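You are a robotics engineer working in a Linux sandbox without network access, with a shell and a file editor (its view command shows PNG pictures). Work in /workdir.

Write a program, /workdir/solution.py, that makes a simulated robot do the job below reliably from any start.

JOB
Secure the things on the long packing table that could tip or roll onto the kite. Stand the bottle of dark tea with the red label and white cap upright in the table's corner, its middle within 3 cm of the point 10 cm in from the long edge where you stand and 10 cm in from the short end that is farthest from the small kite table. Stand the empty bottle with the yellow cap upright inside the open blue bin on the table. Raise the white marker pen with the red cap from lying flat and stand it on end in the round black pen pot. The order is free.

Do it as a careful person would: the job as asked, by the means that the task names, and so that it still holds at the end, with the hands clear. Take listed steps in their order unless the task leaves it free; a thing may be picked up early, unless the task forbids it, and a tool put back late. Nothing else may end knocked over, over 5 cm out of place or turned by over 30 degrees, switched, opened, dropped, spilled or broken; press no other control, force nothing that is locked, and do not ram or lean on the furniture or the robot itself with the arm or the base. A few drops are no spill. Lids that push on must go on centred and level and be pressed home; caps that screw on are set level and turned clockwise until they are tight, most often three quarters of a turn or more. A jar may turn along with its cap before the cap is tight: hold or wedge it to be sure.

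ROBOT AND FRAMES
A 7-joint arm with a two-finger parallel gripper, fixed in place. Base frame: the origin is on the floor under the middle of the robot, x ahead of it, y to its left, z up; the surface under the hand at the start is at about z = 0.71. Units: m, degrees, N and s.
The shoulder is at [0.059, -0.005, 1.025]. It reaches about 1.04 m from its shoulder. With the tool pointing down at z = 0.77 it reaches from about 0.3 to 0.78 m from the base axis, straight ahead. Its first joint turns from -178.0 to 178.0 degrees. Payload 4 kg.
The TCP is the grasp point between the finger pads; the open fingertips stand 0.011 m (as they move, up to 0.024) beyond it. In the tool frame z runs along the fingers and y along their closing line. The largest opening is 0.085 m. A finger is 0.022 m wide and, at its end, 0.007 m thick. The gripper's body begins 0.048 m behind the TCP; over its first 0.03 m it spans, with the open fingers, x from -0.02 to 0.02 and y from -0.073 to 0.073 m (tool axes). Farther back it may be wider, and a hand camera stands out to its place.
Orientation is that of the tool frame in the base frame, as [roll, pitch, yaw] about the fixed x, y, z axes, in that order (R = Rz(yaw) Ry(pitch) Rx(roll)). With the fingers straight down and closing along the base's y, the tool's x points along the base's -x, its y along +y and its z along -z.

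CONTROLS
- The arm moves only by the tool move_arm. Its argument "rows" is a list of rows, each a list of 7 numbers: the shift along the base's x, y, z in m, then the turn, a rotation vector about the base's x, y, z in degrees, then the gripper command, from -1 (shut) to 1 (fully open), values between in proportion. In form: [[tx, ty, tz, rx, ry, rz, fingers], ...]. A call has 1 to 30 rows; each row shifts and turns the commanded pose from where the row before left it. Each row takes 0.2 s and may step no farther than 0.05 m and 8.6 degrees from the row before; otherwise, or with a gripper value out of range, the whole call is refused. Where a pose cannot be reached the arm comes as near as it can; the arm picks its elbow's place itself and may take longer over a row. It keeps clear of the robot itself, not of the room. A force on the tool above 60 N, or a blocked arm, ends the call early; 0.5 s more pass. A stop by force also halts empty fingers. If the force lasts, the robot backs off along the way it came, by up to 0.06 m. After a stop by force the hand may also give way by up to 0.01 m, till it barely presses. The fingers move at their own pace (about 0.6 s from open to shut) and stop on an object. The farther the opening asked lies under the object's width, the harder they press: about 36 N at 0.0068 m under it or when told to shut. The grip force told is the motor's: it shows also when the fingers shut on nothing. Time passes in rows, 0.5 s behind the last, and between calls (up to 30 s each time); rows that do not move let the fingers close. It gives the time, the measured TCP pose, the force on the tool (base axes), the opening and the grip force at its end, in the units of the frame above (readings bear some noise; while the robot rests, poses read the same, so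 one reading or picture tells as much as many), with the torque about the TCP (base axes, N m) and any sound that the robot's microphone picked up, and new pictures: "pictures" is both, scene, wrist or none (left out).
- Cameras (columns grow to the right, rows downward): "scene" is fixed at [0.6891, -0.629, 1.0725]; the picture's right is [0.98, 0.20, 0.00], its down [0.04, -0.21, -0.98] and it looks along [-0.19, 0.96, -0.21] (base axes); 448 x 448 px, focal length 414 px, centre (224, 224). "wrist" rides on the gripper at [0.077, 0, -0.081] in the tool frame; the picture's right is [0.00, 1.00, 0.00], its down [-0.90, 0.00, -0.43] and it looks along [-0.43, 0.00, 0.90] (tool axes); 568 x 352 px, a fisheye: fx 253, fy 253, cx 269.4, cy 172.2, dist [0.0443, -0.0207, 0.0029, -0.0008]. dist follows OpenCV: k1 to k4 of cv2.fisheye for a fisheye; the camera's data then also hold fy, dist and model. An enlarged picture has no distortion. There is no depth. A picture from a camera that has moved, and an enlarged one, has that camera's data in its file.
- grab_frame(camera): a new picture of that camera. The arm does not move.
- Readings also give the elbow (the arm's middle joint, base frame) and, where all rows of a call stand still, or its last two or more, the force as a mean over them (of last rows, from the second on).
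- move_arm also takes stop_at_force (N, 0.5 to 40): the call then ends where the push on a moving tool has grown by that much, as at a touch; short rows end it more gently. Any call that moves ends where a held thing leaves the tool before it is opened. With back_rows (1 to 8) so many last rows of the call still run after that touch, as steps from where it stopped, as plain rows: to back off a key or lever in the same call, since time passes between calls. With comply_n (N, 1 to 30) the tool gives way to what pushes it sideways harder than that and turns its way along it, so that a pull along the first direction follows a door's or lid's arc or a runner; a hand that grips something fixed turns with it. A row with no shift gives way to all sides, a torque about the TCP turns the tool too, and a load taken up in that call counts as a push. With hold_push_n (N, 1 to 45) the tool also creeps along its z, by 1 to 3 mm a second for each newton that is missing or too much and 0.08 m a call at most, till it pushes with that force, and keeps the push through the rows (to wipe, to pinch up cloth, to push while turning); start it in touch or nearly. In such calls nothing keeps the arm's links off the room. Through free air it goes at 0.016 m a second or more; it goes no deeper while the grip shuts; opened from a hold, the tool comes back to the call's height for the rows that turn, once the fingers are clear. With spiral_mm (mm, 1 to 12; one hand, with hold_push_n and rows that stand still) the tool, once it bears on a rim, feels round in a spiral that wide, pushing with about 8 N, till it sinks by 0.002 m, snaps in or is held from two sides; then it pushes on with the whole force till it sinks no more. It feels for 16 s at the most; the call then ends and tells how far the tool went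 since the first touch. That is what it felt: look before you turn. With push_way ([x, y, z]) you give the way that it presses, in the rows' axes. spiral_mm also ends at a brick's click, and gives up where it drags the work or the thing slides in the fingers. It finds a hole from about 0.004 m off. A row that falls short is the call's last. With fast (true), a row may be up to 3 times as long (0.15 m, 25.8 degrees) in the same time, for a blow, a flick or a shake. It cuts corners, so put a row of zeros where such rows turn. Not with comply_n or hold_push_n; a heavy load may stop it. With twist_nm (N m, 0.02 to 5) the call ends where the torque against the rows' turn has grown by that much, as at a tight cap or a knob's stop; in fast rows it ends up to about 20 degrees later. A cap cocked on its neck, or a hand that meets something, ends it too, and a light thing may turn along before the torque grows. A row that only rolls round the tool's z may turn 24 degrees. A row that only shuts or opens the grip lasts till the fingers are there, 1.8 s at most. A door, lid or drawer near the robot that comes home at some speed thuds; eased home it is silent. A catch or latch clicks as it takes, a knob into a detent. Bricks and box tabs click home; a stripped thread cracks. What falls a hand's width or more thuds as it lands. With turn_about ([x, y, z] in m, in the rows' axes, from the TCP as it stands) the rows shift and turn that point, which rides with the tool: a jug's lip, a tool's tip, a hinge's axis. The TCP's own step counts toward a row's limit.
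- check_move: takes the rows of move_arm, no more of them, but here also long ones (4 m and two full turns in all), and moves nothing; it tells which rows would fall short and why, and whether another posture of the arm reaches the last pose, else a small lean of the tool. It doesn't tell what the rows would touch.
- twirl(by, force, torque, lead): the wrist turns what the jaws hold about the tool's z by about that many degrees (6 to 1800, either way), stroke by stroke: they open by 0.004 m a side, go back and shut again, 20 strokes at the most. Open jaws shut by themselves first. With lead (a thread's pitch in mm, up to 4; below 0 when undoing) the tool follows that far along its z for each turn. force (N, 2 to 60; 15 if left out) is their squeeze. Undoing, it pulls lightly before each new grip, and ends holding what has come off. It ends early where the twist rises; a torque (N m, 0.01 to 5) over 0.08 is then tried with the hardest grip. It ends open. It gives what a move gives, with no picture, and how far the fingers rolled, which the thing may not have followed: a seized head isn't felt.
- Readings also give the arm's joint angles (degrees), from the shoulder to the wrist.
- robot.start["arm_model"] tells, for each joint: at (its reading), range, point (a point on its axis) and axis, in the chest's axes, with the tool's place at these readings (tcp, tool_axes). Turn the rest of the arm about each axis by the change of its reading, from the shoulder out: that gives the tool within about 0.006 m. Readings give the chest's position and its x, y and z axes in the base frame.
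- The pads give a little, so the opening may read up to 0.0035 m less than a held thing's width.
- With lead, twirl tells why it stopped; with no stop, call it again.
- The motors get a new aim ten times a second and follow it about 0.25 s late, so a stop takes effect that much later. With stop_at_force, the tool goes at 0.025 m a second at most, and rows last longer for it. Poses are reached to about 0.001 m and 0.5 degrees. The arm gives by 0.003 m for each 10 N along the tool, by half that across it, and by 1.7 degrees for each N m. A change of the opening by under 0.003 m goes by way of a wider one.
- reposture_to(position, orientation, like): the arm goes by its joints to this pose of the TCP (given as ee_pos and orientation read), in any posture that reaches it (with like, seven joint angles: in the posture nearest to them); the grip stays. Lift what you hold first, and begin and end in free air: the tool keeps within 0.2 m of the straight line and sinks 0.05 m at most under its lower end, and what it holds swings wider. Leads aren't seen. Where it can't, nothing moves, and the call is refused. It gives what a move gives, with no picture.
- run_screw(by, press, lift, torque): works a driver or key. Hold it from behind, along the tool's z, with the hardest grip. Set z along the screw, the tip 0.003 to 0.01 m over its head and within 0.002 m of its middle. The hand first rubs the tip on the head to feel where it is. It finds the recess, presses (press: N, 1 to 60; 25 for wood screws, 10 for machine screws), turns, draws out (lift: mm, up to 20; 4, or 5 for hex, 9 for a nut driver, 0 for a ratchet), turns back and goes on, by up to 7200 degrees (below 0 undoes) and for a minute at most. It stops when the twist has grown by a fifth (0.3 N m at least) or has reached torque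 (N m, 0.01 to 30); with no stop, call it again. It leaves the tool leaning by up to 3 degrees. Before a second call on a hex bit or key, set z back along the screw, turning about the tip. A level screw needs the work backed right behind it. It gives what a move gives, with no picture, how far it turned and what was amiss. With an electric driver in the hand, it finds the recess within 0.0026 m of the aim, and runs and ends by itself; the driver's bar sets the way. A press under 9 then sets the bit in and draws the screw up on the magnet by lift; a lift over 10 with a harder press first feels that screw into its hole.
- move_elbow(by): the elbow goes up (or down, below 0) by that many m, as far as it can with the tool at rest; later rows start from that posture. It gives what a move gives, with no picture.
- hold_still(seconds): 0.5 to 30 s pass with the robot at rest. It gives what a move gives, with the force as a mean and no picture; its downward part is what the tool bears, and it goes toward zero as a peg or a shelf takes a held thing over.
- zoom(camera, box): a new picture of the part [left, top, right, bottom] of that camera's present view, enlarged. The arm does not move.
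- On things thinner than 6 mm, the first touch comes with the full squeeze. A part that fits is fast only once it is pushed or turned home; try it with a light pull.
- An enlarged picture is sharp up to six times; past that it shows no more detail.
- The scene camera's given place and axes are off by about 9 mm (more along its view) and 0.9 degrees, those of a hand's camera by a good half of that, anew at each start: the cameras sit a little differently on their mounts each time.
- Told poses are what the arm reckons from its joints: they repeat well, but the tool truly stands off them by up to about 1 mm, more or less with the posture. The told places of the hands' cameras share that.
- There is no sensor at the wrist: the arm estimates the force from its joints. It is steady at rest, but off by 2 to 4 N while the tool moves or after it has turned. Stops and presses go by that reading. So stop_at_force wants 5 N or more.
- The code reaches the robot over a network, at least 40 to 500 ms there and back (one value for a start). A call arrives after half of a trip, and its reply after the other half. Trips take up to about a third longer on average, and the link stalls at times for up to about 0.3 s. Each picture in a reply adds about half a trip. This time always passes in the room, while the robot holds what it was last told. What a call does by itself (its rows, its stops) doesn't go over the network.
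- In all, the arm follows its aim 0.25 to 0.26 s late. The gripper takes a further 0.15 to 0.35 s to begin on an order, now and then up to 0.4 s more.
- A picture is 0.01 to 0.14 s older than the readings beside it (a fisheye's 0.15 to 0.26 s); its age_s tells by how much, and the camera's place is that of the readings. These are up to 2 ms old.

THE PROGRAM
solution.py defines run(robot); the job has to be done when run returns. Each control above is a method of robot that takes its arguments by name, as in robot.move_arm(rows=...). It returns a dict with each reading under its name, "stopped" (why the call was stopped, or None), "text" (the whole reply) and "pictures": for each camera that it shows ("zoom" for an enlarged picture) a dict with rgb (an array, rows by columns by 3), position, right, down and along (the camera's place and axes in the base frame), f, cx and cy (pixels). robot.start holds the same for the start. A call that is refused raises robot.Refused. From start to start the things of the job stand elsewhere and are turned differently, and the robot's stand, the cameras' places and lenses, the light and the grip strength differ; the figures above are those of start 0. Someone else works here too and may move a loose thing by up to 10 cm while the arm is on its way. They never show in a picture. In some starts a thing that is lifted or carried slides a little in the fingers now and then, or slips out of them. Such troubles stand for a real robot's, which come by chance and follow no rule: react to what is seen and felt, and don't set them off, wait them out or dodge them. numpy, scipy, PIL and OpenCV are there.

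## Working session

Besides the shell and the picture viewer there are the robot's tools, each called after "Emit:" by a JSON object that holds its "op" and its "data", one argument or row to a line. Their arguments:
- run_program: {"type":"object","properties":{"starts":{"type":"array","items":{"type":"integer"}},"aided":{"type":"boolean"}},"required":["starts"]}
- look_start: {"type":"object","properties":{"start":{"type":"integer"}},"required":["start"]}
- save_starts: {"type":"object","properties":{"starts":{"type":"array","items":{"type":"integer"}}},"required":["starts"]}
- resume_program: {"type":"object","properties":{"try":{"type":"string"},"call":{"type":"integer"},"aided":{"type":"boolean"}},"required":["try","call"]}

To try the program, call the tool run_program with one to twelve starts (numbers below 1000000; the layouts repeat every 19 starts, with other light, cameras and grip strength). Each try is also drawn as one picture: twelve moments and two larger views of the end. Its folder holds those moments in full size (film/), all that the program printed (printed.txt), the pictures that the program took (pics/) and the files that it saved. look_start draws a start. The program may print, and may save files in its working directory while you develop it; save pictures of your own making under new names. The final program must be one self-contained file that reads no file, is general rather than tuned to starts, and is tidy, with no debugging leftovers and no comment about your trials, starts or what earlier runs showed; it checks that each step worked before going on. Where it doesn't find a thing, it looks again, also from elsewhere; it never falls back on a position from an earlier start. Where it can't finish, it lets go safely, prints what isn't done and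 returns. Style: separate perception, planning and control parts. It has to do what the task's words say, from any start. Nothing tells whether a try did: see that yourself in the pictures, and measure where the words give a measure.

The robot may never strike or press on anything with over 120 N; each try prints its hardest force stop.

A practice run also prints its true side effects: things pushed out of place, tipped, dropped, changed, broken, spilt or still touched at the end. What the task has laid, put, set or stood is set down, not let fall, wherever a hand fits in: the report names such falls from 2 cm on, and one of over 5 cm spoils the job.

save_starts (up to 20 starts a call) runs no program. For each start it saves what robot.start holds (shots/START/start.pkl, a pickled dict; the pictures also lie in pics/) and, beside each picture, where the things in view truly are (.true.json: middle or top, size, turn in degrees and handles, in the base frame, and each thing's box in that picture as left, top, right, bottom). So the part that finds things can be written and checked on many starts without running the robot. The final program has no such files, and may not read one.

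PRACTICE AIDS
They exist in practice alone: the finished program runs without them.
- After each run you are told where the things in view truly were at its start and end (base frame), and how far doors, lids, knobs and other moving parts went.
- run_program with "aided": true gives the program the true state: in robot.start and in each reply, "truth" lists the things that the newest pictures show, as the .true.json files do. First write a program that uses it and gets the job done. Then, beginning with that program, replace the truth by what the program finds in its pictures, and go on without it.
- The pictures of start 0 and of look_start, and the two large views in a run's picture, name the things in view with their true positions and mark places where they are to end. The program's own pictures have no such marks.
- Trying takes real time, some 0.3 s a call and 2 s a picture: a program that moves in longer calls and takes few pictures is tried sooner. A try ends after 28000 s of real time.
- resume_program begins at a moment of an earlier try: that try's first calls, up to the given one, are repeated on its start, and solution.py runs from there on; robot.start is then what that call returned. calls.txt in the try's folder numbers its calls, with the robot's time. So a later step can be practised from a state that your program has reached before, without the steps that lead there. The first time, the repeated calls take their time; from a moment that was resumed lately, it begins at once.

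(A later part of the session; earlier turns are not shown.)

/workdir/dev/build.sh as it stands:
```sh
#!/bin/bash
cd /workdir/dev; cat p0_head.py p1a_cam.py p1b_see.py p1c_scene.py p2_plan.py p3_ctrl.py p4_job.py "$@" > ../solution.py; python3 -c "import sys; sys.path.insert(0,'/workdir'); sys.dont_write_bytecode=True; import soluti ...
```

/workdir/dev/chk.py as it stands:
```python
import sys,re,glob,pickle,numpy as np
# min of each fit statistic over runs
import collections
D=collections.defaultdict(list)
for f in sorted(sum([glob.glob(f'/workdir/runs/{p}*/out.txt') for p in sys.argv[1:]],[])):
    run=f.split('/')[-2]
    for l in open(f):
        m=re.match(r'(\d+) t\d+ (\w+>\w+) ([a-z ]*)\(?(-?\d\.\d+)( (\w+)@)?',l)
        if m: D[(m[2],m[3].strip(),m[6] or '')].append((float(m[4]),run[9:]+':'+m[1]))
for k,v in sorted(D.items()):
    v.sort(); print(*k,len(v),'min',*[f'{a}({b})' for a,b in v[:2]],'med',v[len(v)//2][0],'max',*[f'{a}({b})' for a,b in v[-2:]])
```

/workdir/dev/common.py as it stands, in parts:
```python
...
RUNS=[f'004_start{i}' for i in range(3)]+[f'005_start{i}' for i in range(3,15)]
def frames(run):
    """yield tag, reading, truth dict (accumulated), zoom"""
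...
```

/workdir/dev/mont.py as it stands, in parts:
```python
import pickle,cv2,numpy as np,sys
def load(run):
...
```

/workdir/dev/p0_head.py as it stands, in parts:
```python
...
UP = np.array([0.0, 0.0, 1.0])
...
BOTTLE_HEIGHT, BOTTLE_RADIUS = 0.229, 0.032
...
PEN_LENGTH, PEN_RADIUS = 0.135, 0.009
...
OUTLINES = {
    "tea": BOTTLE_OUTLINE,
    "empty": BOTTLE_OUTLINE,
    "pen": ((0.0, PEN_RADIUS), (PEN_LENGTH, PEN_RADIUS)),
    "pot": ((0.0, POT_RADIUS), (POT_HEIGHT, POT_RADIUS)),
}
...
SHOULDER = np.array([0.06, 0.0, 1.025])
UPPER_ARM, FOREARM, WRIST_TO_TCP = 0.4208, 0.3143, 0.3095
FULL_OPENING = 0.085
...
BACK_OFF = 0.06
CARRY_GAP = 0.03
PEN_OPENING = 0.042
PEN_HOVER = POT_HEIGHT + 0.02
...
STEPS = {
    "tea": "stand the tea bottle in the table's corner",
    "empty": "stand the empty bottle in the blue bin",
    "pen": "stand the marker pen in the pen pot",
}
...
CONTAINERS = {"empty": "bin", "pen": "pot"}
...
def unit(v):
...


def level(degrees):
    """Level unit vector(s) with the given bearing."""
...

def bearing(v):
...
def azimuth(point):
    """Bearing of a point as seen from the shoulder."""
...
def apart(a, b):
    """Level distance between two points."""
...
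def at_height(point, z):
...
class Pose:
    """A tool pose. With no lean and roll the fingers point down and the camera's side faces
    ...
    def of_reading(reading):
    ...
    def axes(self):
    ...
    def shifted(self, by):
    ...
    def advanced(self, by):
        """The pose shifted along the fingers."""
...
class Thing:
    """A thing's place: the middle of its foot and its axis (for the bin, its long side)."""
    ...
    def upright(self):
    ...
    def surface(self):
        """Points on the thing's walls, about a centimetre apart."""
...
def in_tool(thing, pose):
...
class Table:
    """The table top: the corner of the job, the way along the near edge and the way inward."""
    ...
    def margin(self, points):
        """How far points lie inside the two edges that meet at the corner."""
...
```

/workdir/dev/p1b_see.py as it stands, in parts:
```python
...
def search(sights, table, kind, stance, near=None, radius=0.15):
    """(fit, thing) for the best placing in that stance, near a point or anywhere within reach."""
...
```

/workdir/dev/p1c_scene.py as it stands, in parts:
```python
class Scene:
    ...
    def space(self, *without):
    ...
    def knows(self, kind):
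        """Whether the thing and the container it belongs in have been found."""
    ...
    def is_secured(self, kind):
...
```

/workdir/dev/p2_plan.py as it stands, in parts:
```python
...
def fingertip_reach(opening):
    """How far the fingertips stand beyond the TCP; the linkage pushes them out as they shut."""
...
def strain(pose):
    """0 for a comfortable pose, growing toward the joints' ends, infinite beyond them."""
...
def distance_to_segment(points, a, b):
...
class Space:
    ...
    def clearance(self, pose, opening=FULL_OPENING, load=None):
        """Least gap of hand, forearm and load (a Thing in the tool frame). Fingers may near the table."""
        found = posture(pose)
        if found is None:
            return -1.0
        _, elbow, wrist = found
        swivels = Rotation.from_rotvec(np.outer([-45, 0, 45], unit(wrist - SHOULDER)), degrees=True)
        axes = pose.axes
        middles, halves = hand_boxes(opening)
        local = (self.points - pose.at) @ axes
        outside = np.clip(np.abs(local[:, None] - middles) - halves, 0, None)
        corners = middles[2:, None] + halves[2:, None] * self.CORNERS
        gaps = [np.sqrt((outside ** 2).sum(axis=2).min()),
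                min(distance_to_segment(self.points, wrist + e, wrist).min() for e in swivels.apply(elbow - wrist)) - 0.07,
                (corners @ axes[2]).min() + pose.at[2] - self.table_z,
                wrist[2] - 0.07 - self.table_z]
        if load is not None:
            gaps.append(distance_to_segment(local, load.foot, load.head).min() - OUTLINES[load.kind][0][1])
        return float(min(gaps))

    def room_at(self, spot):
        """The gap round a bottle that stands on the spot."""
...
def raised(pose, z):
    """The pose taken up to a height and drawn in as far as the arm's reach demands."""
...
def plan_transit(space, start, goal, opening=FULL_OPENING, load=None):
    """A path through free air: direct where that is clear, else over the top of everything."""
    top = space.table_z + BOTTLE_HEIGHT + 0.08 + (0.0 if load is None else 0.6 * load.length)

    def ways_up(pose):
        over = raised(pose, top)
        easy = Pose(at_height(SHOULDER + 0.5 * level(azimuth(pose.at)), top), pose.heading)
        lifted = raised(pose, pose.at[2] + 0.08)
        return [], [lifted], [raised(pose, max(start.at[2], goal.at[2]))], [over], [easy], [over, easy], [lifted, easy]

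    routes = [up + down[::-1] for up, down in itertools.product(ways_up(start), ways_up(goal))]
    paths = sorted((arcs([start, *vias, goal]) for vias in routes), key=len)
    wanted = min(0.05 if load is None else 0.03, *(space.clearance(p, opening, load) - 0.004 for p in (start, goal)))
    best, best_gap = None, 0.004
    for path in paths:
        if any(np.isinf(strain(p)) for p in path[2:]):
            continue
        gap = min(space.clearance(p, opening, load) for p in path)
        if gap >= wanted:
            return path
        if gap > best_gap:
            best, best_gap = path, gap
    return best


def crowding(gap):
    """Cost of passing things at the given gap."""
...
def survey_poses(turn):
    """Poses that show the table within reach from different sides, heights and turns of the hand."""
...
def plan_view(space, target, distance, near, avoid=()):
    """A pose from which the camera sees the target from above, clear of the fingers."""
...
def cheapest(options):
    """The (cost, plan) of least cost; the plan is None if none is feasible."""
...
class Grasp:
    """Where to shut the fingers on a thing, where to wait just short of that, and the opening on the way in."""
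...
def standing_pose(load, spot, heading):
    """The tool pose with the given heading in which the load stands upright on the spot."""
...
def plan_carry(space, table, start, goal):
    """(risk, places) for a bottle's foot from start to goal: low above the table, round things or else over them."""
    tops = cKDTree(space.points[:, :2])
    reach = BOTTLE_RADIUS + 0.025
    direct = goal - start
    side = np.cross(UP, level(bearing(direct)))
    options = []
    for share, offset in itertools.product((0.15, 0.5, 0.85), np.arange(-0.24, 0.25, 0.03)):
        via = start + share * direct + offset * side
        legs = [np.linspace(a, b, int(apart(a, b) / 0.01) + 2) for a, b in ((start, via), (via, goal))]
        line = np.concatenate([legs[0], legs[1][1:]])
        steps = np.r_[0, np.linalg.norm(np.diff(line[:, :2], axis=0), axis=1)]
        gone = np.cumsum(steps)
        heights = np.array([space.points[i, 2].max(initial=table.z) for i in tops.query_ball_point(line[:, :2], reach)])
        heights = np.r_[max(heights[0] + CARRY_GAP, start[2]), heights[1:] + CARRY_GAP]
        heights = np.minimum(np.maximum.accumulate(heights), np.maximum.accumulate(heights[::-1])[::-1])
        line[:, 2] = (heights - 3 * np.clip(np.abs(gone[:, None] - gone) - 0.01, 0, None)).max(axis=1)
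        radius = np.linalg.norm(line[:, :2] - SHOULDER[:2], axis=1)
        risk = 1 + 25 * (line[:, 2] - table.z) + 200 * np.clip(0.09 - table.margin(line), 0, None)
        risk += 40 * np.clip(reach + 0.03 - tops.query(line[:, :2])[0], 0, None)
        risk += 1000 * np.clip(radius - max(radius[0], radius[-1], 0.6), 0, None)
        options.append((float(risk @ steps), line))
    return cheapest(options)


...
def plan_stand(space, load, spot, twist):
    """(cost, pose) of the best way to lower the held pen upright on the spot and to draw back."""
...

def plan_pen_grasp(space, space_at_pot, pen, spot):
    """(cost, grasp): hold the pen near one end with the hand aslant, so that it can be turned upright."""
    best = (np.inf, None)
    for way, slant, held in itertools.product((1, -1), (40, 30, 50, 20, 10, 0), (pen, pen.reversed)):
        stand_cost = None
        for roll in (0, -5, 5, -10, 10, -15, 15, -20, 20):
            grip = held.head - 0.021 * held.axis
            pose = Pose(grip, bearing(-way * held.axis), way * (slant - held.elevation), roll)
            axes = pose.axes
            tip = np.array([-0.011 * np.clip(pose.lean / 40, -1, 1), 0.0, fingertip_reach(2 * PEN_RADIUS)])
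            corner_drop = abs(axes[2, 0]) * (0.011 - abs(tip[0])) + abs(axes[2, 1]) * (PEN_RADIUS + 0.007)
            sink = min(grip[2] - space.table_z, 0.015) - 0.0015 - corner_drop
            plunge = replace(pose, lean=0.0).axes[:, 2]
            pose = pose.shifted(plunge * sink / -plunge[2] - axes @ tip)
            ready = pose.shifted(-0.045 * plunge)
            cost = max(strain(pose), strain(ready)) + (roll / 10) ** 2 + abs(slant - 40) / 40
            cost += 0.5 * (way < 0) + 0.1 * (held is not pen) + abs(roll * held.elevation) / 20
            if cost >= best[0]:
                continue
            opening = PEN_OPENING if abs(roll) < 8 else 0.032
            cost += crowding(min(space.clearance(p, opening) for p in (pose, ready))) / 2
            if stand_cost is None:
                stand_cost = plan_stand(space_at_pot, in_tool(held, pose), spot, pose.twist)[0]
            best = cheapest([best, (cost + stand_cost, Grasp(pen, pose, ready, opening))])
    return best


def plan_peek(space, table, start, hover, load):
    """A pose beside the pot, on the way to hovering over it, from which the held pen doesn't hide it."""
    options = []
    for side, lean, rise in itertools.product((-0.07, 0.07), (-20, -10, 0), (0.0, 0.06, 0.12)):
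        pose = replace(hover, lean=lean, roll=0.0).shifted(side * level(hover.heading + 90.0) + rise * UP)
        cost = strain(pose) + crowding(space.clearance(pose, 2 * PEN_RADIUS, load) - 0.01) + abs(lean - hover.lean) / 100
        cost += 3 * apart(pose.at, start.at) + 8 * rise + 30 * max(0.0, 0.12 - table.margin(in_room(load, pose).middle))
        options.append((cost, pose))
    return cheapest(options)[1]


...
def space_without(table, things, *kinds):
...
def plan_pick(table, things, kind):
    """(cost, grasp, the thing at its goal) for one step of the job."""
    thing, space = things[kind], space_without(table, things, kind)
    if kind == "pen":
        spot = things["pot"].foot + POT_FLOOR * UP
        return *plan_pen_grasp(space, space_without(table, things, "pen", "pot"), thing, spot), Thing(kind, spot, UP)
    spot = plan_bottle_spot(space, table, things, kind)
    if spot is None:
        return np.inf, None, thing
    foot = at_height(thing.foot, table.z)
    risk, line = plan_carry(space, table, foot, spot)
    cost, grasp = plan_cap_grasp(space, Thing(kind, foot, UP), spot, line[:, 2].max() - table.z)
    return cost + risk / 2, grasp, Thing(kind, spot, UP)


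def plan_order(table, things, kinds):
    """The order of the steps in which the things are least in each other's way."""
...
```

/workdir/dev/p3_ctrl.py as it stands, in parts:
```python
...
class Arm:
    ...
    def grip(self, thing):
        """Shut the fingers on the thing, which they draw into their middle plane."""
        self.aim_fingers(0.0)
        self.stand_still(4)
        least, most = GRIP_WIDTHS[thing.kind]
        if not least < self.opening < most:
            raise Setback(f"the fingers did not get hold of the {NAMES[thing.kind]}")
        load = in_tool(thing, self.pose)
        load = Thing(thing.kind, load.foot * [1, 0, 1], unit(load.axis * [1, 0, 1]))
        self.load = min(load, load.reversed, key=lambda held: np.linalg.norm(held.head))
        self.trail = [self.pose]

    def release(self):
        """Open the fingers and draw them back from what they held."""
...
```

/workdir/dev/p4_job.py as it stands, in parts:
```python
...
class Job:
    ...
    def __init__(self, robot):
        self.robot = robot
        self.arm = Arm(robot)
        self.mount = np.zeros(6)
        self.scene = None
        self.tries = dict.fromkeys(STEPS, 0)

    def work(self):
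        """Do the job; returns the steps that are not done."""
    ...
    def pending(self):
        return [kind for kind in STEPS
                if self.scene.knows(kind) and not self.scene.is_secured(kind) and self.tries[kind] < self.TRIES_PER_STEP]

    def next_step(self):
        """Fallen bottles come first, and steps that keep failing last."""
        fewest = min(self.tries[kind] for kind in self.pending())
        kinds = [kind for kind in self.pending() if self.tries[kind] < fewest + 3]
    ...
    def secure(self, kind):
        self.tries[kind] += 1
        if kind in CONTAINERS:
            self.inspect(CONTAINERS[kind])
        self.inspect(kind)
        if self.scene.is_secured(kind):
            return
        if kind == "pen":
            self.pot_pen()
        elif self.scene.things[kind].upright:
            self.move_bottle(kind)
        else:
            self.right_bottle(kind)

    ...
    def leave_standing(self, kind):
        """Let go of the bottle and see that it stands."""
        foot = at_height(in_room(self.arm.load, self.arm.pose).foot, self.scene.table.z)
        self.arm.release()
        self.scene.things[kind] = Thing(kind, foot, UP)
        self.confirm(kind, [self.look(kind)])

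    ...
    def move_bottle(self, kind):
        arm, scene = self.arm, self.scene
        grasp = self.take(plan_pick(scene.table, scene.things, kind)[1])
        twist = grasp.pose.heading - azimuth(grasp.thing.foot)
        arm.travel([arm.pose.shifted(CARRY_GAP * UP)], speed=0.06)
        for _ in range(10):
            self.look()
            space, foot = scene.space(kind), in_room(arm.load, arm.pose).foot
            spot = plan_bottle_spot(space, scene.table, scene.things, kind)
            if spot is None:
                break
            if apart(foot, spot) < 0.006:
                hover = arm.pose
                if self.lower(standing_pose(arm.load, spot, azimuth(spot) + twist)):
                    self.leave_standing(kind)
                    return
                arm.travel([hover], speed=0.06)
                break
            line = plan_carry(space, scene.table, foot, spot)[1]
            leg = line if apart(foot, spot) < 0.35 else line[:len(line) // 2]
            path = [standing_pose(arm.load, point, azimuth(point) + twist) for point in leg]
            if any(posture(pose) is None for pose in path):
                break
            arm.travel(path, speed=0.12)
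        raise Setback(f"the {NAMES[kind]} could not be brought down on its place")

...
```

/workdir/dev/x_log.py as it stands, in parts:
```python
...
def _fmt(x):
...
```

Emit:
{"op": "run_program", "data": {
  "starts": [19,34,35,36,37,20]
}}

```text
start 19: the program ran to its end; ended at 229 s after 93 calls; force stops 0; side effects: none; picture: runs/007_start19/film.png
truly, at the start (base frame, m): empty bottle middle [0.479, 0.263, 0.823], turned 132.0 degrees; packing table front top [0.643, 0.135, 0.71], turned -45.0 degrees; empty bottle middle [0.474, 0.392, 0.823], turned 153.0 degrees; marker pen middle [0.497, 0.524, 0.719], turned 138.0 degrees; pen pot middle [0.259, 0.514, 0.759], turned 162.0 degrees; lid middle [0.479, 0.263, 0.932], turned 132.0 degrees; lid middle [0.474, 0.392, 0.932], turned 153.0 degrees
truly, at the end (base frame, m): empty bottle middle [0.163, 0.572, 0.823], turned -179.0 degrees; packing table front top [0.643, 0.135, 0.71], turned -45.0 degrees; empty bottle middle [0.705, 0.133, 0.827], turned 121.0 degrees; marker pen middle [0.261, 0.514, 0.781], turned -2.0 degrees; pen pot middle [0.259, 0.514, 0.759], turned 162.0 degrees; lid middle [0.163, 0.572, 0.932], turned -179.0 degrees
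Looking again, since the marker pen is no longer where it was.
Both bottles and the pen stand in their places.

start 34: the program ran to its end; ended at 190 s after 77 calls; force stops 0; side effects: none; picture: runs/007_start34/film.png
truly, at the start (base frame, m): empty bottle middle [0.486, 0.301, 0.823], turned -40.0 degrees; packing table front top [0.714, 0.064, 0.71], turned -45.0 degrees; empty bottle middle [0.642, 0.231, 0.823], turned 59.0 degrees; marker pen middle [0.581, 0.424, 0.719], turned 29.0 degrees; pen pot middle [0.403, 0.423, 0.759], turned -35.0 degrees; lid middle [0.486, 0.301, 0.932], turned -40.0 degrees; lid middle [0.642, 0.231, 0.932], turned 59.0 degrees
truly, at the end (base frame, m): empty bottle middle [0.231, 0.502, 0.823], turned -5.0 degrees; packing table front top [0.714, 0.064, 0.71], turned -45.0 degrees; empty bottle middle [0.837, 0.004, 0.827], turned 37.0 degrees; marker pen middle [0.402, 0.421, 0.781], turned 119.0 degrees; pen pot middle [0.403, 0.423, 0.759], turned -35.0 degrees; lid middle [0.231, 0.502, 0.932], turned -5.0 degrees
Both bottles and the pen stand in their places.

start 35: the program ran to its end; ended at 171 s after 76 calls; force stops 0; side effects: none; picture: runs/007_start35/film.png
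truly, at the start (base frame, m): empty bottle middle [0.36, 0.328, 0.823], turned -155.0 degrees; empty bottle middle [0.537, 0.193, 0.823], turned -163.0 degrees; marker pen middle [0.596, 0.41, 0.719], turned 42.0 degrees; pen pot middle [0.425, 0.46, 0.759], turned -28.0 degrees; lid middle [0.36, 0.328, 0.932], turned -155.0 degrees; lid middle [0.537, 0.193, 0.932], turned -163.0 degrees
truly, at the end (base frame, m): empty bottle middle [0.232, 0.501, 0.823], turned -133.0 degrees; empty bottle middle [0.714, 0.024, 0.827], turned 177.0 degrees; marker pen middle [0.424, 0.462, 0.781], turned -29.0 degrees; pen pot middle [0.425, 0.461, 0.759], turned -28.0 degrees; lid middle [0.232, 0.501, 0.932], turned -133.0 degrees
Both bottles and the pen stand in their places.

start 36: the program ran to its end; ended at 200 s after 76 calls; force stops 0; side effects: none; picture: runs/007_start36/film.png
truly, at the start (base frame, m): empty bottle middle [0.169, 0.499, 0.823], turned 3.0 degrees; packing table front top [0.643, 0.134, 0.71], turned -45.0 degrees; empty bottle middle [0.501, 0.333, 0.823], turned -16.0 degrees; marker pen middle [0.567, 0.417, 0.719], turned -35.0 degrees; pen pot middle [0.39, 0.435, 0.759], turned 169.0 degrees; lid middle [0.169, 0.499, 0.932], turned 3.0 degrees
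truly, at the end (base frame, m): empty bottle middle [0.163, 0.571, 0.823], turned 4.0 degrees; packing table front top [0.643, 0.134, 0.71], turned -45.0 degrees; empty bottle middle [0.693, 0.075, 0.827], turned -47.0 degrees; marker pen middle [0.392, 0.433, 0.781], turned 8.0 degrees; pen pot middle [0.39, 0.435, 0.759], turned 169.0 degrees; lid middle [0.163, 0.571, 0.932], turned 4.0 degrees
Both bottles and the pen stand in their places.

start 37: the program ran to its end; ended at 185 s after 76 calls; force stops 0; side effects: none; picture: runs/007_start37/film.png
truly, at the start (base frame, m): empty bottle middle [0.307, 0.327, 0.823], turned -40.0 degrees; empty bottle middle [0.595, 0.096, 0.823], turned -140.0 degrees; marker pen middle [0.575, 0.456, 0.719], turned -46.0 degrees; pen pot middle [0.317, 0.467, 0.759], turned -39.0 degrees; lid middle [0.307, 0.327, 0.932], turned -40.0 degrees
truly, at the end (base frame, m): empty bottle middle [0.197, 0.536, 0.823], turned -17.0 degrees; packing table front top [0.679, 0.099, 0.71], turned -45.0 degrees; empty bottle middle [0.786, -0.029, 0.827], turned -153.0 degrees; marker pen middle [0.316, 0.467, 0.781], turned 150.0 degrees; pen pot middle [0.317, 0.467, 0.759], turned -39.0 degrees; lid middle [0.197, 0.536, 0.932], turned -17.0 degrees
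Both bottles and the pen stand in their places.

start 20: the program ran to its end; ended at 215 s after 77 calls; force stops 0; side effects: none; picture: runs/007_start20/film.png
truly, at the start (base frame, m): empty bottle middle [0.483, 0.404, 0.823], turned -54.0 degrees; packing table front top [0.714, 0.135, 0.71], turned -45.0 degrees; empty bottle middle [0.601, 0.147, 0.823], turned 112.0 degrees; marker pen middle [0.688, 0.442, 0.719], turned 123.0 degrees; pen pot middle [0.31, 0.489, 0.759], turned -123.0 degrees; lid middle [0.483, 0.404, 0.932], turned -54.0 degrees; lid middle [0.601, 0.147, 0.932], turned 112.0 degrees
truly, at the end (base frame, m): empty bottle middle [0.232, 0.574, 0.823], turned -24.0 degrees; packing table front top [0.714, 0.135, 0.71], turned -45.0 degrees; empty bottle middle [0.818, 0.217, 0.827], turned 112.0 degrees; parts bin top [0.816, 0.22, 0.714], turned -133.0 degrees; marker pen middle [0.31, 0.488, 0.781], turned 158.0 degrees; pen pot middle [0.31, 0.489, 0.759], turned -123.0 degrees; lid middle [0.232, 0.574, 0.932], turned -24.0 degrees
Both bottles and the pen stand in their places.
```

```bash
cd /workdir/dev; python3 chk.py 007 | cut -c1-170; cat > q.py <<'E'
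import sys,glob,pickle,numpy as np
for f in sorted(sum([glob.glob(f'/workdir/runs/{p}*/log.pkl') for p in sys.argv[1:]],[])):
    L=[x for x in pickle.load(open(f,'rb')) if 'joint angles' in x[3]]
    q=np.array([x[3]['joint angles'] for x in L[3:]]); F=np.array([np.linalg.norm(x[3]['force']) for x in L]); el=np.array([x[3]['elbow'] for x in L])
    held={}; zmax=0
    for a,b in zip(L,L[1:]):
        if b[1]=='move_arm' and b[2]['rows'][0][6]==-1 and b[3]['gripper_width']>.01:
            k=b[0].split('.')[0]; held[k]=held.get(k,0)+b[3]['time']-a[3]['time']
            if k=='pot_pen': zmax=max(zmax,a[3]['ee_pos'][2]+np.cumsum(np.array(b[2]['rows'])[:,2]).max())
    print(f.split('/')[-2],'|q|max',np.abs(q).max(0).round().astype(int).tolist(),'Fmax',F.max().round(1),L[F.argmax()][0],'elbow zmin',el[:,2].min().round(2),{k:round(v) for k,v in held.items()},'pen z',round(zmax,2))
E
python3 q.py 007
```

```text
lower>feel_toward   18 min -0.003(36:60) -0.002(19:77) med -0.0 max -0.0(37:40) 0.003(35:46)
move_bottle>plan_pick empty  6 min 0.964(36:31) 1.096(35:17) med 1.456 max 1.658(34:31) 1.935(20:31)
move_bottle>plan_pick tea  6 min 0.137(36:15) 0.264(35:55) med 0.92 max 0.965(37:15) 1.005(19:31)
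notice_moves>search bin standing bin 6 min 0.261(37:21) 0.344(37:17) med 0.584 max 0.614(20:46) 0.636(36:47)
pose_in_pot>held_pen  pen 18 min 0.94(37:57) 0.954(36:55) med 0.992 max 1.0(36:53) 1.0(37:53)
pose_in_pot>plan_stand   18 min 0.0(19:74) 0.002(20:58) med 0.032 max 0.675(34:58) 1.295(34:54)
pot_pen>pen_in_pot  pen 6 min 0.572(35:53) 0.613(36:67) med 0.705 max 0.736(19:84) 0.745(34:68)
pot_pen>plan_pick pen  7 min 0.415(37:47) 0.538(19:49) med 1.02 max 2.701(34:48) 2.873(20:48)
still_there>refine standing pot 3 min 0.567(36:61) 0.603(19:78) med 0.603 max 0.603(19:78) 0.674(37:61)
survey>find bin bin 13 min 0.668(37:76) 0.673(35:76) med 0.732 max 0.89(19:13) 0.916(20:13)
survey>find empty empty 13 min 0.704(34:77) 0.718(37:76) med 0.783 max 0.9(19:13) 0.904(36:13)
survey>find pen pen 13 min 0.434(36:76) 0.574(20:77) med 0.655 max 0.76(34:13) 0.761(36:13)
survey>find pot pot 13 min 0.431(20:13) 0.443(20:77) med 0.482 max 0.54(36:13) 0.553(36:76)
survey>find tea tea 13 min 0.515(37:13) 0.565(34:77) med 0.623 max 0.715(19:13) 0.797(20:13)
take>feel_toward   18 min 0.0(36:34) 0.0(36:50) med 0.001 max 0.001(37:50) 0.002(37:34)
update>find pen pen 1 min 0.846(19:51) med 0.846 max 0.846(19:51)
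update>find pot pot 12 min 0.68(19:62) 0.682(37:45) med 0.723 max 0.769(19:72) 0.779(35:41)
update>find tea tea 12 min 0.475(34:27) 0.483(37:17) med 0.572 max 0.701(20:27) 0.724(37:15)
update>refine lying pen 14 min 0.0(19:51) 0.869(35:35) med 0.916 max 0.943(19:66) 0.951(37:49)
update>refine standing bin 6 min 0.857(34:29) 0.89(36:29) med 0.916 max 0.921(35:15) 0.922(37:29)
update>refine standing empty 18 min 0.901(37:33) 0.918(20:31) med 0.987 max 0.999(36:33) 1.0(36:43)
update>refine standing pot 13 min 0.681(19:62) 0.681(37:45) med 0.724 max 0.779(35:41) 0.811(36:55)
update>refine standing tea 18 min 0.475(34:27) 0.483(37:17) med 0.627 max 0.927(34:15) 0.938(19:31)
007_start19 |q|max [93, 74, 48, 125, 70, 109, 119] Fmax 6.3 pot_pen.look_at.look elbow zmin 1.14 {'move_bottle': 34, 'pot_pen': 23} pen z 1.03
007_start20 |q|max [139, 79, 80, 109, 62, 109, 105] Fmax 6.8 survey.tour.rise elbow zmin 1.1 {'move_bottle': 36, 'pot_pen': 28} pen z 1.03
007_start34 |q|max [96, 72, 39, 97, 70, 109, 105] Fmax 6.3 move_bottle.travel elbow zmin 1.15 {'move_bottle': 34, 'pot_pen': 25} pen z 1.03
007_start35 |q|max [92, 68, 37, 100, 58, 109, 105] Fmax 5.7 move_bottle.travel elbow zmin 1.18 {'move_bottle': 25, 'pot_pen': 25} pen z 1.03
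007_start36 |q|max [96, 79, 64, 117, 98, 109, 114] Fmax 7.3 survey.tour.reposture elbow zmin 1.11 {'move_bottle': 28, 'pot_pen': 28} pen z 1.03
007_start37 |q|max [95, 86, 60, 116, 59, 109, 104] Fmax 5.0 move_bottle.travel elbow zmin 1.05 {'move_bottle': 28, 'pot_pen': 24} pen z 1.03
```

View /workdir/runs/007_start19/film.png

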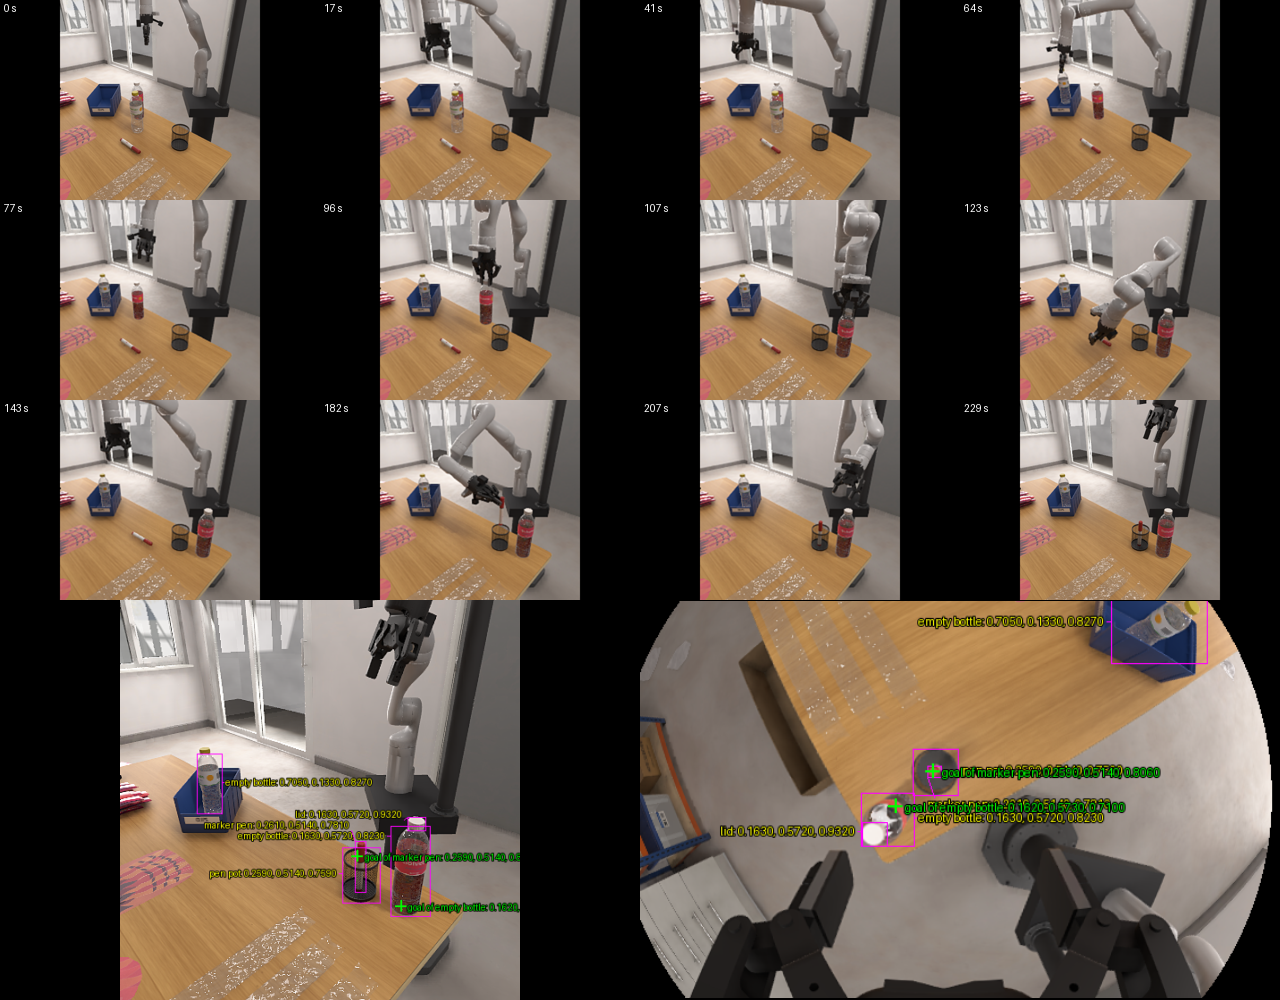

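```bash
cd /workdir/dev && cat > t_sw.py <<'E'
from common import *
for f in sorted(sum([glob.glob(f'/workdir/runs/{p}*/log.pkl') for p in sys.argv[1:]],[])):
    L=[x for x in pickle.load(open(f,'rb')) if 'joint angles' in x[3]]; o=f.split('/')[-2][9:]; last=0
    for tag,name,kw,r in L[2:]:
        P=Pose.of_reading(r); w=P.at-WRIST_TO_TCP*P.axes[:,2]; a=unit(w-SHOULDER); e=np.array(r['elbow'])-SHOULDER
        side=unit(np.cross(UP,a)); sw=np.degrees(np.arctan2(e@side,e@np.cross(a,side)))
        if abs(sw-last)>12: o+=f' {tag[:3]}{tag.split(".")[1][:4]}(t{P.twist:.0f},l{P.lean:.0f}):{sw:.0f}'; last=sw
    print(o)
E
python3 t_sw.py 007
```

```text
19 inslook(t-67,l20):25 movtake(t0,l15):2 pottake(t-98,l30):36 surtour(t-0,l25):-1 pottake(t-97,l20):29 potgo_t(t-101,l-20):12 potgo_t(t-103,l-70):-1 potlook(t-94,l10):18 potlook(t-38,l40):-5 surtour(t-55,l18):9
20 inslook(t-64,l10):15 movtrav(t0,l5):-1 pottake(t-96,l20):33 potgo_t(t-101,l-20):10 potgo_t(t-103,l-70):-4 potlook(t-94,l10):14 potlook(t-73,l40):36 surtour(t-73,l40):50 surtour(t0,l25):-1
34 inslook(t-65,l10):13 movtrav(t-0,l-0):-0 inslook(t-0,l20):13 potgo_t(t-104,l-79):0 potlook(t-95,l10):21 surtour(t0,l25):-1
35 inslook(t-67,l20):26 inslook(t-65,l10):14 pottake(t4,l20):1 potlook(t94,l10):-17 movtake(t-0,l-0):-5 surtour(t-55,l18):9
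36 pottake(t109,l20):-29 potgo_t(t129,l-20):-15 potgo_t(t133,l-70):-1 potlook(t124,l10):-37 surtour(t0,l25):-2
37 inslook(t-0,l20):18 inslook(t0,l10):4 pottake(t-92,l40):56 potgo_t(t-89,l-20):24 potlook(t-37,l30):1
```

```bash
cd /workdir/dev && python3 - <<'E'
s=open('p2_plan.py').read()
s=s.replace("np.outer([-45, 0, 45]","np.outer([-65, 0, 65]").replace("swivels.apply(elbow - wrist)) - 0.07","swivels.apply(elbow - wrist)) - 0.055")
s=s.replace("gaps.append(distance_to_segment(local, load.foot, load.head).min() - OUTLINES[load.kind][0][1])","gaps.append(2 * (distance_to_segment(local, load.foot, load.head).min() - OUTLINES[load.kind][0][1]))")
s=s.replace('''"""Least gap of hand, forearm and load (a Thing in the tool frame). Fingers may near the table."""''','''"""Least gap of hand and forearm; fingers may near the table. A load (in the tool frame) needs half as much."""''')
s=s.replace('''    reach = BOTTLE_RADIUS + 0.025
    direct''','''    room = [max(space.room_at(end) - 0.003, 0.002) for end in (start, goal)]
    direct''').replace('''        heights = np.array([space.points[i, 2]''','''        reach = BOTTLE_RADIUS + np.minimum(0.025, np.minimum(room[0] + gone / 3, room[1] + (gone[-1] - gone) / 3))
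        heights = np.array([space.points[i, 2]''')
a=s.index("def plan_pen_grasp"); b=s.index("def plan_peek")
s=s[:a]+'''def pen_poses(held, table_z, way, slant, roll):
    """(grip pose, ready pose) near the head of a pen; the camera is over its free end for way 1."""
    grip = held.head - PEN_GRIP * held.axis
    pose = Pose(grip, bearing(-way * held.axis), way * (slant - held.elevation), roll)
    axes = pose.axes
    tip = np.array([-0.011 * np.clip(pose.lean / 40, -1, 1), 0.0, fingertip_reach(2 * PEN_RADIUS)])
    corner_drop = abs(axes[2, 0]) * (0.011 - abs(tip[0])) + abs(axes[2, 1]) * (PEN_RADIUS + 0.007)
    sink = min(grip[2] - table_z, 0.015) - 0.0015 - corner_drop
    plunge = replace(pose, lean=0.0).axes[:, 2]
    pose = pose.shifted(plunge * sink / -plunge[2] - axes @ tip)
    return pose, pose.shifted(-0.045 * plunge)


def plan_pen_grasp(space, space_at_pot, pen, spot):
    """(cost, grasp): hold the pen near one end with the hand aslant, so that it can be turned upright.
    Where the hand can't line up with the pen, it comes in askew and the shutting fingers swing the pen round."""
    best = (np.inf, None)
    for skew, way, slant, ended in itertools.product((0, -20, 20, -40, 40), (1, -1), (40, 30, 50, 20, 10, 0), (pen, pen.reversed)):
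        axis = Rotation.from_euler("z", skew, degrees=True).apply(ended.axis)
        held = Thing("pen", ended.head - PEN_GRIP * ended.axis - (PEN_LENGTH - PEN_GRIP) * axis, axis)
        stand_cost = None
        for roll in (0, -5, 5, -10, 10, -15, 15) if skew == 0 else (0,):
            cost = (roll / 10) ** 2 + abs(skew) / 10 + abs(slant - 40) / 40 + 0.5 * (way < 0) + 0.1 * (ended is not pen)
            cost += abs(roll * held.elevation) / 20
            if cost >= best[0]:
                continue
            poses = pen_poses(held, space.table_z, way, slant, roll)
            cost += max(strain(p) for p in poses)
            if cost >= best[0]:
                continue
            opening = (PEN_OPENING if abs(roll) < 8 else 0.032) + 0.0005 * abs(skew)
            load = in_tool(held, poses[0])
            cost += crowding(min(space.clearance(p, opening, load if skew else None) for p in poses)) / 2
            if cost >= best[0]:
                continue
            if stand_cost is None:
                stand_cost = plan_stand(space_at_pot, load, spot, poses[0].twist)[0]
            best = cheapest([best, (cost + stand_cost, Grasp(pen, *poses, opening))])
    return best


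'''+s[b:]
open('p2_plan.py','w').write(s)
s=open('p0_head.py').read()
s=s.replace("PEN_OPENING = 0.042","PEN_GRIP, PEN_OPENING = 0.021, 0.042")
open('p0_head.py','w').write(s)
s=open('p3_ctrl.py').read()
s=s.replace('''        load = Thing(thing.kind, load.foot * [1, 0, 1], unit(load.axis * [1, 0, 1]))
''','''        pinched, axis = (0.018 * UP - load.foot) @ load.axis, unit(load.axis * [1, 0, 1])
        load = Thing(thing.kind, (load.foot + pinched * load.axis) * [1, 0, 1] - pinched * axis, axis)
''')
open('p3_ctrl.py','w').write(s)
s=open('p4_job.py').read()
s=s.replace('''        self.tries = dict.fromkeys(STEPS, 0)
''','''        self.tries = dict.fromkeys(STEPS, 0)
        self.unsettled = set()  # bottles taken up and not yet set down by hand
''')
s=s.replace('''        return [kind for kind in STEPS
                if self.scene.knows(kind) and not self.scene.is_secured(kind) and self.tries[kind] < self.TRIES_PER_STEP]
''','''        return [kind for kind in STEPS
                if self.scene.knows(kind) and not self.is_done(kind) and self.tries[kind] < self.TRIES_PER_STEP]

    def is_done(self, kind):
        return self.scene.is_secured(kind) and kind not in self.unsettled
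''')
s=s.replace('''        if self.scene.is_secured(kind):
            return
''','''        if self.is_done(kind):
            return
''')
s=s.replace('''        self.arm.release()
        self.scene.things[kind] = Thing''','''        self.arm.release()
        self.unsettled.discard(kind)
        self.scene.things[kind] = Thing''')
s=s.replace('''        twist = grasp.pose.heading - azimuth(grasp.thing.foot)
''','''        twist = grasp.pose.heading - azimuth(grasp.thing.foot)
        self.unsettled.add(kind)
''')
open('p4_job.py','w').write(s)
E
cat > t_mc.py <<'E'
from common import *
from common import _fmt
import json,re
def layout(i):
    W={}; T=None
    for c in ('wrist','scene'):
        th=json.load(open(f'/workdir/shots/{i}/pics/000_{c}.true.json'))['things']
        bs=[t for t in th if t['name']=='empty bottle']
        if len(bs)==2:
            for k,t in zip(('tea','empty'),bs): W[k]=Thing(k,at_height(t['centre'],.71),UP)
        for t in th:
            if t['name']=='marker pen': a=level(float(t['yaw'])); W['pen']=Thing('pen',np.array(t['centre'])-a*PEN_LENGTH/2,a)
            if t['name']=='pen pot': W['pot']=Thing('pot',at_height(t['centre'],.71),UP)
    if i<15:
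        F=[f for f in frames(RUNS[i]) if f[0]=='s3'][0][2]; W['bin']=F['bin']; T=F['table']
    else:
        t=open(f'/workdir/runs/007_start{i+19}/out.txt').read(); m=re.search(r'bin@(\[.*?\])/b(-?\d+)',t)
        W['bin']=Thing('bin',at_height(eval(m[1]),.71),level(float(m[2]))); a,b=level(-45.),level(45.)
        T=Table(np.array(eval(re.search(r' T(\[.*?\])',t)[1]))-.1*(a+b),a,b)
    return [(t.kind,t.foot,t.axis) for t in W.values()],(T.corner,T.along,T.inward)
if not os.path.exists('layouts.pkl'): pickle.dump([layout(i) for i in range(19)],open('layouts.pkl','wb'))
LAY=[({t[0]:Thing(*t) for t in W},Table(*T)) for W,T in pickle.load(open('layouts.pkl','rb'))]
def gap(t,W): return min(cKDTree(o.surface()).query(t.surface())[0].min() for k,o in W.items() if k!=t.kind)
def simulate(W,T,order=None):
    W=dict(W); pose=survey_poses(0.)[-1]; info=''; zmax=0; mg=1
    def go(p,o=FULL_OPENING,load=None):
        nonlocal pose,zmax,mg
        assert p is not None,'no pose'
        sp=space_without(T,W,*([load.kind] if load else [])); path=plan_transit(sp,pose,p,o,load); assert path,'no path'
        if load: zmax=max(zmax,max(q.at[2] for q in path))
        mg=min(mg,min(sp.clearance(q,o) for q in path))
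        pose=p
    try:
        for k in order or plan_order(T,W,list(STEPS)):
            info+=' '+k; sp=space_without(T,W)
            if k in CONTAINERS: go(plan_view(sp,W[CONTAINERS[k]].middle,.4 if k=='empty' else .31,pose))
            go(plan_view(sp,*((W[k].middle,.31) if k=='pen' else (W[k].head,.22)),pose))
            c,g,goal=plan_pick(T,W,k); assert g,'no grasp'
            info+=f' {c:.1f}'; go(g.ready,g.opening); load=in_tool(W[k],g.pose)
            if k=='pen':
                info+=f' t{g.pose.twist:.0f}l{g.pose.lean:.0f}r{g.pose.roll}o{g.opening:.3f}'
                pinched, axis = (0.018 * UP - load.foot) @ load.axis, unit(load.axis * [1, 0, 1])
                load = Thing(k, (load.foot + pinched * load.axis) * [1, 0, 1] - pinched * axis, axis); load=min(load, load.reversed, key=lambda held: np.linalg.norm(held.head))
                d=plan_stand(space_without(T,W,'pen','pot'),load,goal.foot,pose.twist)[1]; assert d,'no stand'
                go(plan_peek(space_without(T,W,'pen'),T,pose,d.shifted(PEN_HOVER*UP),load),.018,load); go(d.shifted(PEN_HOVER*UP),.018,load)
                pose=d.advanced(-BACK_OFF); W[k]=goal; info+=f'>t{d.twist:.0f}'
                go(plan_view(space_without(T,W),W['pot'].head,.28,pose))
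            else:
                tw=g.pose.heading-azimuth(W[k].foot); line=plan_carry(space_without(T,W,k),T,W[k].foot+.03*UP,goal.foot)[1]
                path=[standing_pose(load,p,azimuth(p)+tw) for p in line]; assert all(np.isfinite(strain(p)) for p in path),'carry strain'
                if k=='tea' and line[:,2].max()>.78: info+=' HIGH'
                pose=standing_pose(load,goal.foot,azimuth(goal.foot)+tw).advanced(-BACK_OFF); W[k]=goal
    except AssertionError as e: return False,info+' FAIL '+str(e)
    return True,info+f' z{zmax:.2f} gap{mg:.3f}'
if __name__=='__main__':
  if len(sys.argv)<2:
    for i,(W,T) in enumerate(LAY): t=time.time(); print(i,simulate(W,T)[1],f'{time.time()-t:.1f}s')
  else:
    rng=np.random.default_rng(int(sys.argv[1])); n=bad=0
    while n<int(sys.argv[2]):
        i=rng.integers(19); W,T=LAY[i]; W=dict(W); k=rng.choice(['pen','pen','pen','tea','empty','pot','bin']); t=W[k]
        ax=t.axis if t.upright else level(bearing(t.axis)+rng.uniform(-30,30)); foot=t.foot+rng.uniform(.05,.1)*level(rng.uniform(0,360))
        if k=='pen': foot=foot+(t.axis-ax)*PEN_LENGTH/2
        t=Thing(k,foot,ax)
        if gap(t,W)<.02 or T.margin(t.surface()).min()<0: continue
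        W[k]=t; ok,info=simulate(W,T); n+=1; bad+=not ok
        if not ok: print(i,_fmt(t),f'r{apart(t.middle,SHOULDER):.2f} gap{gap(t,W):.3f}',info)
    print(bad,n)
E
python3 t_mc.py; (timeout 500 python3 t_mc.py 1 80 > mc1.txt &  timeout 500 python3 t_mc.py 2 80 > mc2.txt; wait); cat mc1.txt mc2.txt
```

```text
0  empty 1.2 tea 1.0 HIGH pen 0.5 t-97l30r5o0.042>t-103 z1.03 gap0.032 2.6s
1  tea 0.9 HIGH empty 1.9 pen 2.9 t-96l20r15o0.032>t-103 z1.03 gap0.033 2.7s
2  tea 0.3 empty 1.7 pen 0.6 t56l40r0o0.042>t118 z0.95 gap0.031 4.1s
3  tea 0.1 empty 1.0 pen 0.2 t-78l40r0o0.042>t-88 z1.03 gap0.031 3.1s
4  empty 1.1 pen 0.9 t28l40r0o0.042>t103 tea 0.2 z0.95 gap0.031 3.7s
5  empty 1.0 pen 0.6 t36l40r5o0.042>t72 tea 0.2 z1.10 gap0.032 3.8s
6  tea 0.2 empty 1.1 pen 0.4 t-44l40r0o0.042>t-88 z0.95 gap0.031 3.3s
7  empty 1.3 pen 0.0 t-100l40r0o0.042>t-103 tea 0.2 z0.95 gap0.031 2.9s
8  empty 1.0 tea 0.4 pen 1.0 t-98l20r5o0.042>t-118 z1.03 gap0.032 4.0s
9  empty 1.0 tea 0.8 HIGH pen 0.1 t-85l40r0o0.042>t-88 z0.95 gap0.031 3.9s
10  empty 1.0 pen 0.5 t-87l40r0o0.042>t-88 tea 0.3 z0.95 gap0.031 3.0s
11  empty 2.1 pen 0.1 t60l40r0o0.042>t73 tea 0.5 z0.95 gap0.031 3.6s
12  empty 0.8 pen 0.3 t60l40r0o0.042>t88 tea 0.2 z0.95 gap0.031 3.7s
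13  empty 1.2 tea 1.2 HIGH pen 1.8 t139l10r0o0.042>t133 z1.01 gap0.025 4.7s
14  tea 0.2 empty 1.2 pen 1.8 t-93l20r10o0.032>t-118 z1.03 gap0.032 3.8s
15  tea 0.7 HIGH empty 1.7 pen 2.6 t-11l10r0o0.042>t-103 z1.03 gap0.031 4.2s
16  empty 1.1 pen 1.9 t5l20r0o0.042>t103 tea 0.3 z0.95 gap0.030 4.0s
17  tea 0.1 empty 1.0 pen 0.8 t110l20r0o0.042>t134 z1.03 gap0.030 5.0s
18  tea 1.0 HIGH empty 1.4 pen 0.4 t-92l40r5o0.042>t-88 z0.95 gap0.032 3.3s
0 80
0 80
```

```bash
cd /workdir/dev && python3 - <<'E'
s=open('p2_plan.py').read()
s=s.replace("risk = 1 + 25 * (line[:, 2] - table.z) + 200","risk = ((line[:, 2] - table.z) / CARRY_GAP) ** 2 + 200")
s=s.replace("radius[-1], 0.6)","radius[-1], 0.65)").replace("cost + risk / 2","cost + risk / 3").replace("(0.15, 0.5, 0.85), np.arange(-0.24, 0.25, 0.03)","(0.1, 0.3, 0.5, 0.7, 0.9), np.arange(-0.3, 0.31, 0.03)")
s=s.replace('''        lifted = raised(pose, pose.at[2] + 0.08)
        return [], [lifted], [raised(pose, max(start.at[2], goal.at[2]))], [over], [easy], [over, easy], [lifted, easy]
''','''        nudged, lifted, even = (raised(pose, z) for z in (pose.at[2] + 0.025, pose.at[2] + 0.08, max(start.at[2], goal.at[2])))
        return [], [nudged], [lifted], [even], [over], [easy], [over, easy], [lifted, easy]
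''')
s=s.replace('''        gap = min(space.clearance(p, opening, load) for p in path)
        if gap >= wanted:
''','''        gap = np.inf
        for pose in path:
            gap = min(gap, space.clearance(pose, opening, load))
            if gap <= best_gap < wanted:
                break
        if gap >= wanted:
''')
open('p2_plan.py','w').write(s)
E
python3 t_mc.py; ./build.sh x_log.py
```

```text
0  tea 1.4 empty 1.9 pen 0.5 t-97l30r5o0.042>t-103 z0.98 gap0.032 4.3s
1  tea 0.4 empty 2.8 pen 2.9 t-96l20r15o0.032>t-103 z0.97 gap0.033 4.7s
2  tea 0.1 empty 2.4 pen 0.6 t56l40r0o0.042>t118 z0.95 gap0.031 5.4s
3  tea 0.0 empty 1.8 pen 0.2 t-78l40r0o0.042>t-88 z0.98 gap0.031 4.1s
4  empty 1.9 pen 0.9 t28l40r0o0.042>t103 tea 0.1 z0.98 gap0.031 4.4s
5  empty 1.9 pen 0.6 t36l40r5o0.042>t72 tea 0.1 z1.10 gap0.032 5.2s
6  tea 0.1 empty 1.9 pen 0.4 t-44l40r0o0.042>t-88 z0.95 gap0.031 3.9s
7  empty 2.1 pen 0.0 t-100l40r0o0.042>t-103 tea 0.1 z0.95 gap0.031 3.6s
8  empty 1.8 tea 0.1 pen 1.0 t-98l20r5o0.042>t-118 z0.97 gap0.032 4.8s
9  empty 1.8 tea 0.3 pen 0.1 t-85l40r0o0.042>t-88 z0.95 gap0.031 5.2s
10  empty 1.8 pen 0.5 t-87l40r0o0.042>t-88 tea 0.2 z0.95 gap0.031 3.3s
11  empty 2.9 pen 0.1 t60l40r0o0.042>t73 tea 0.2 z0.95 gap0.031 4.4s
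12  empty 1.6 pen 0.3 t60l40r0o0.042>t88 tea 0.1 z0.95 gap0.031 4.4s
13  empty 2.0 pen 1.7 t139l10r0o0.042>t118 tea 0.4 z0.95 gap0.031 5.0s
14  tea 0.1 empty 2.0 pen 1.8 t-93l20r10o0.032>t-118 z0.97 gap0.032 3.9s
15  tea 0.6 empty 2.5 pen 2.6 t-11l10r0o0.042>t-103 z0.97 gap0.031 4.5s
16  empty 2.0 pen 1.9 t5l20r0o0.042>t103 tea 0.1 z0.95 gap0.030 5.1s
17  tea 0.1 empty 1.8 pen 0.8 t110l20r0o0.042>t134 z0.97 gap0.030 6.8s
18  tea 0.8 empty 2.3 pen 0.4 t-92l40r5o0.042>t-88 z0.95 gap0.032 4.1s
ok 3.13.1
```

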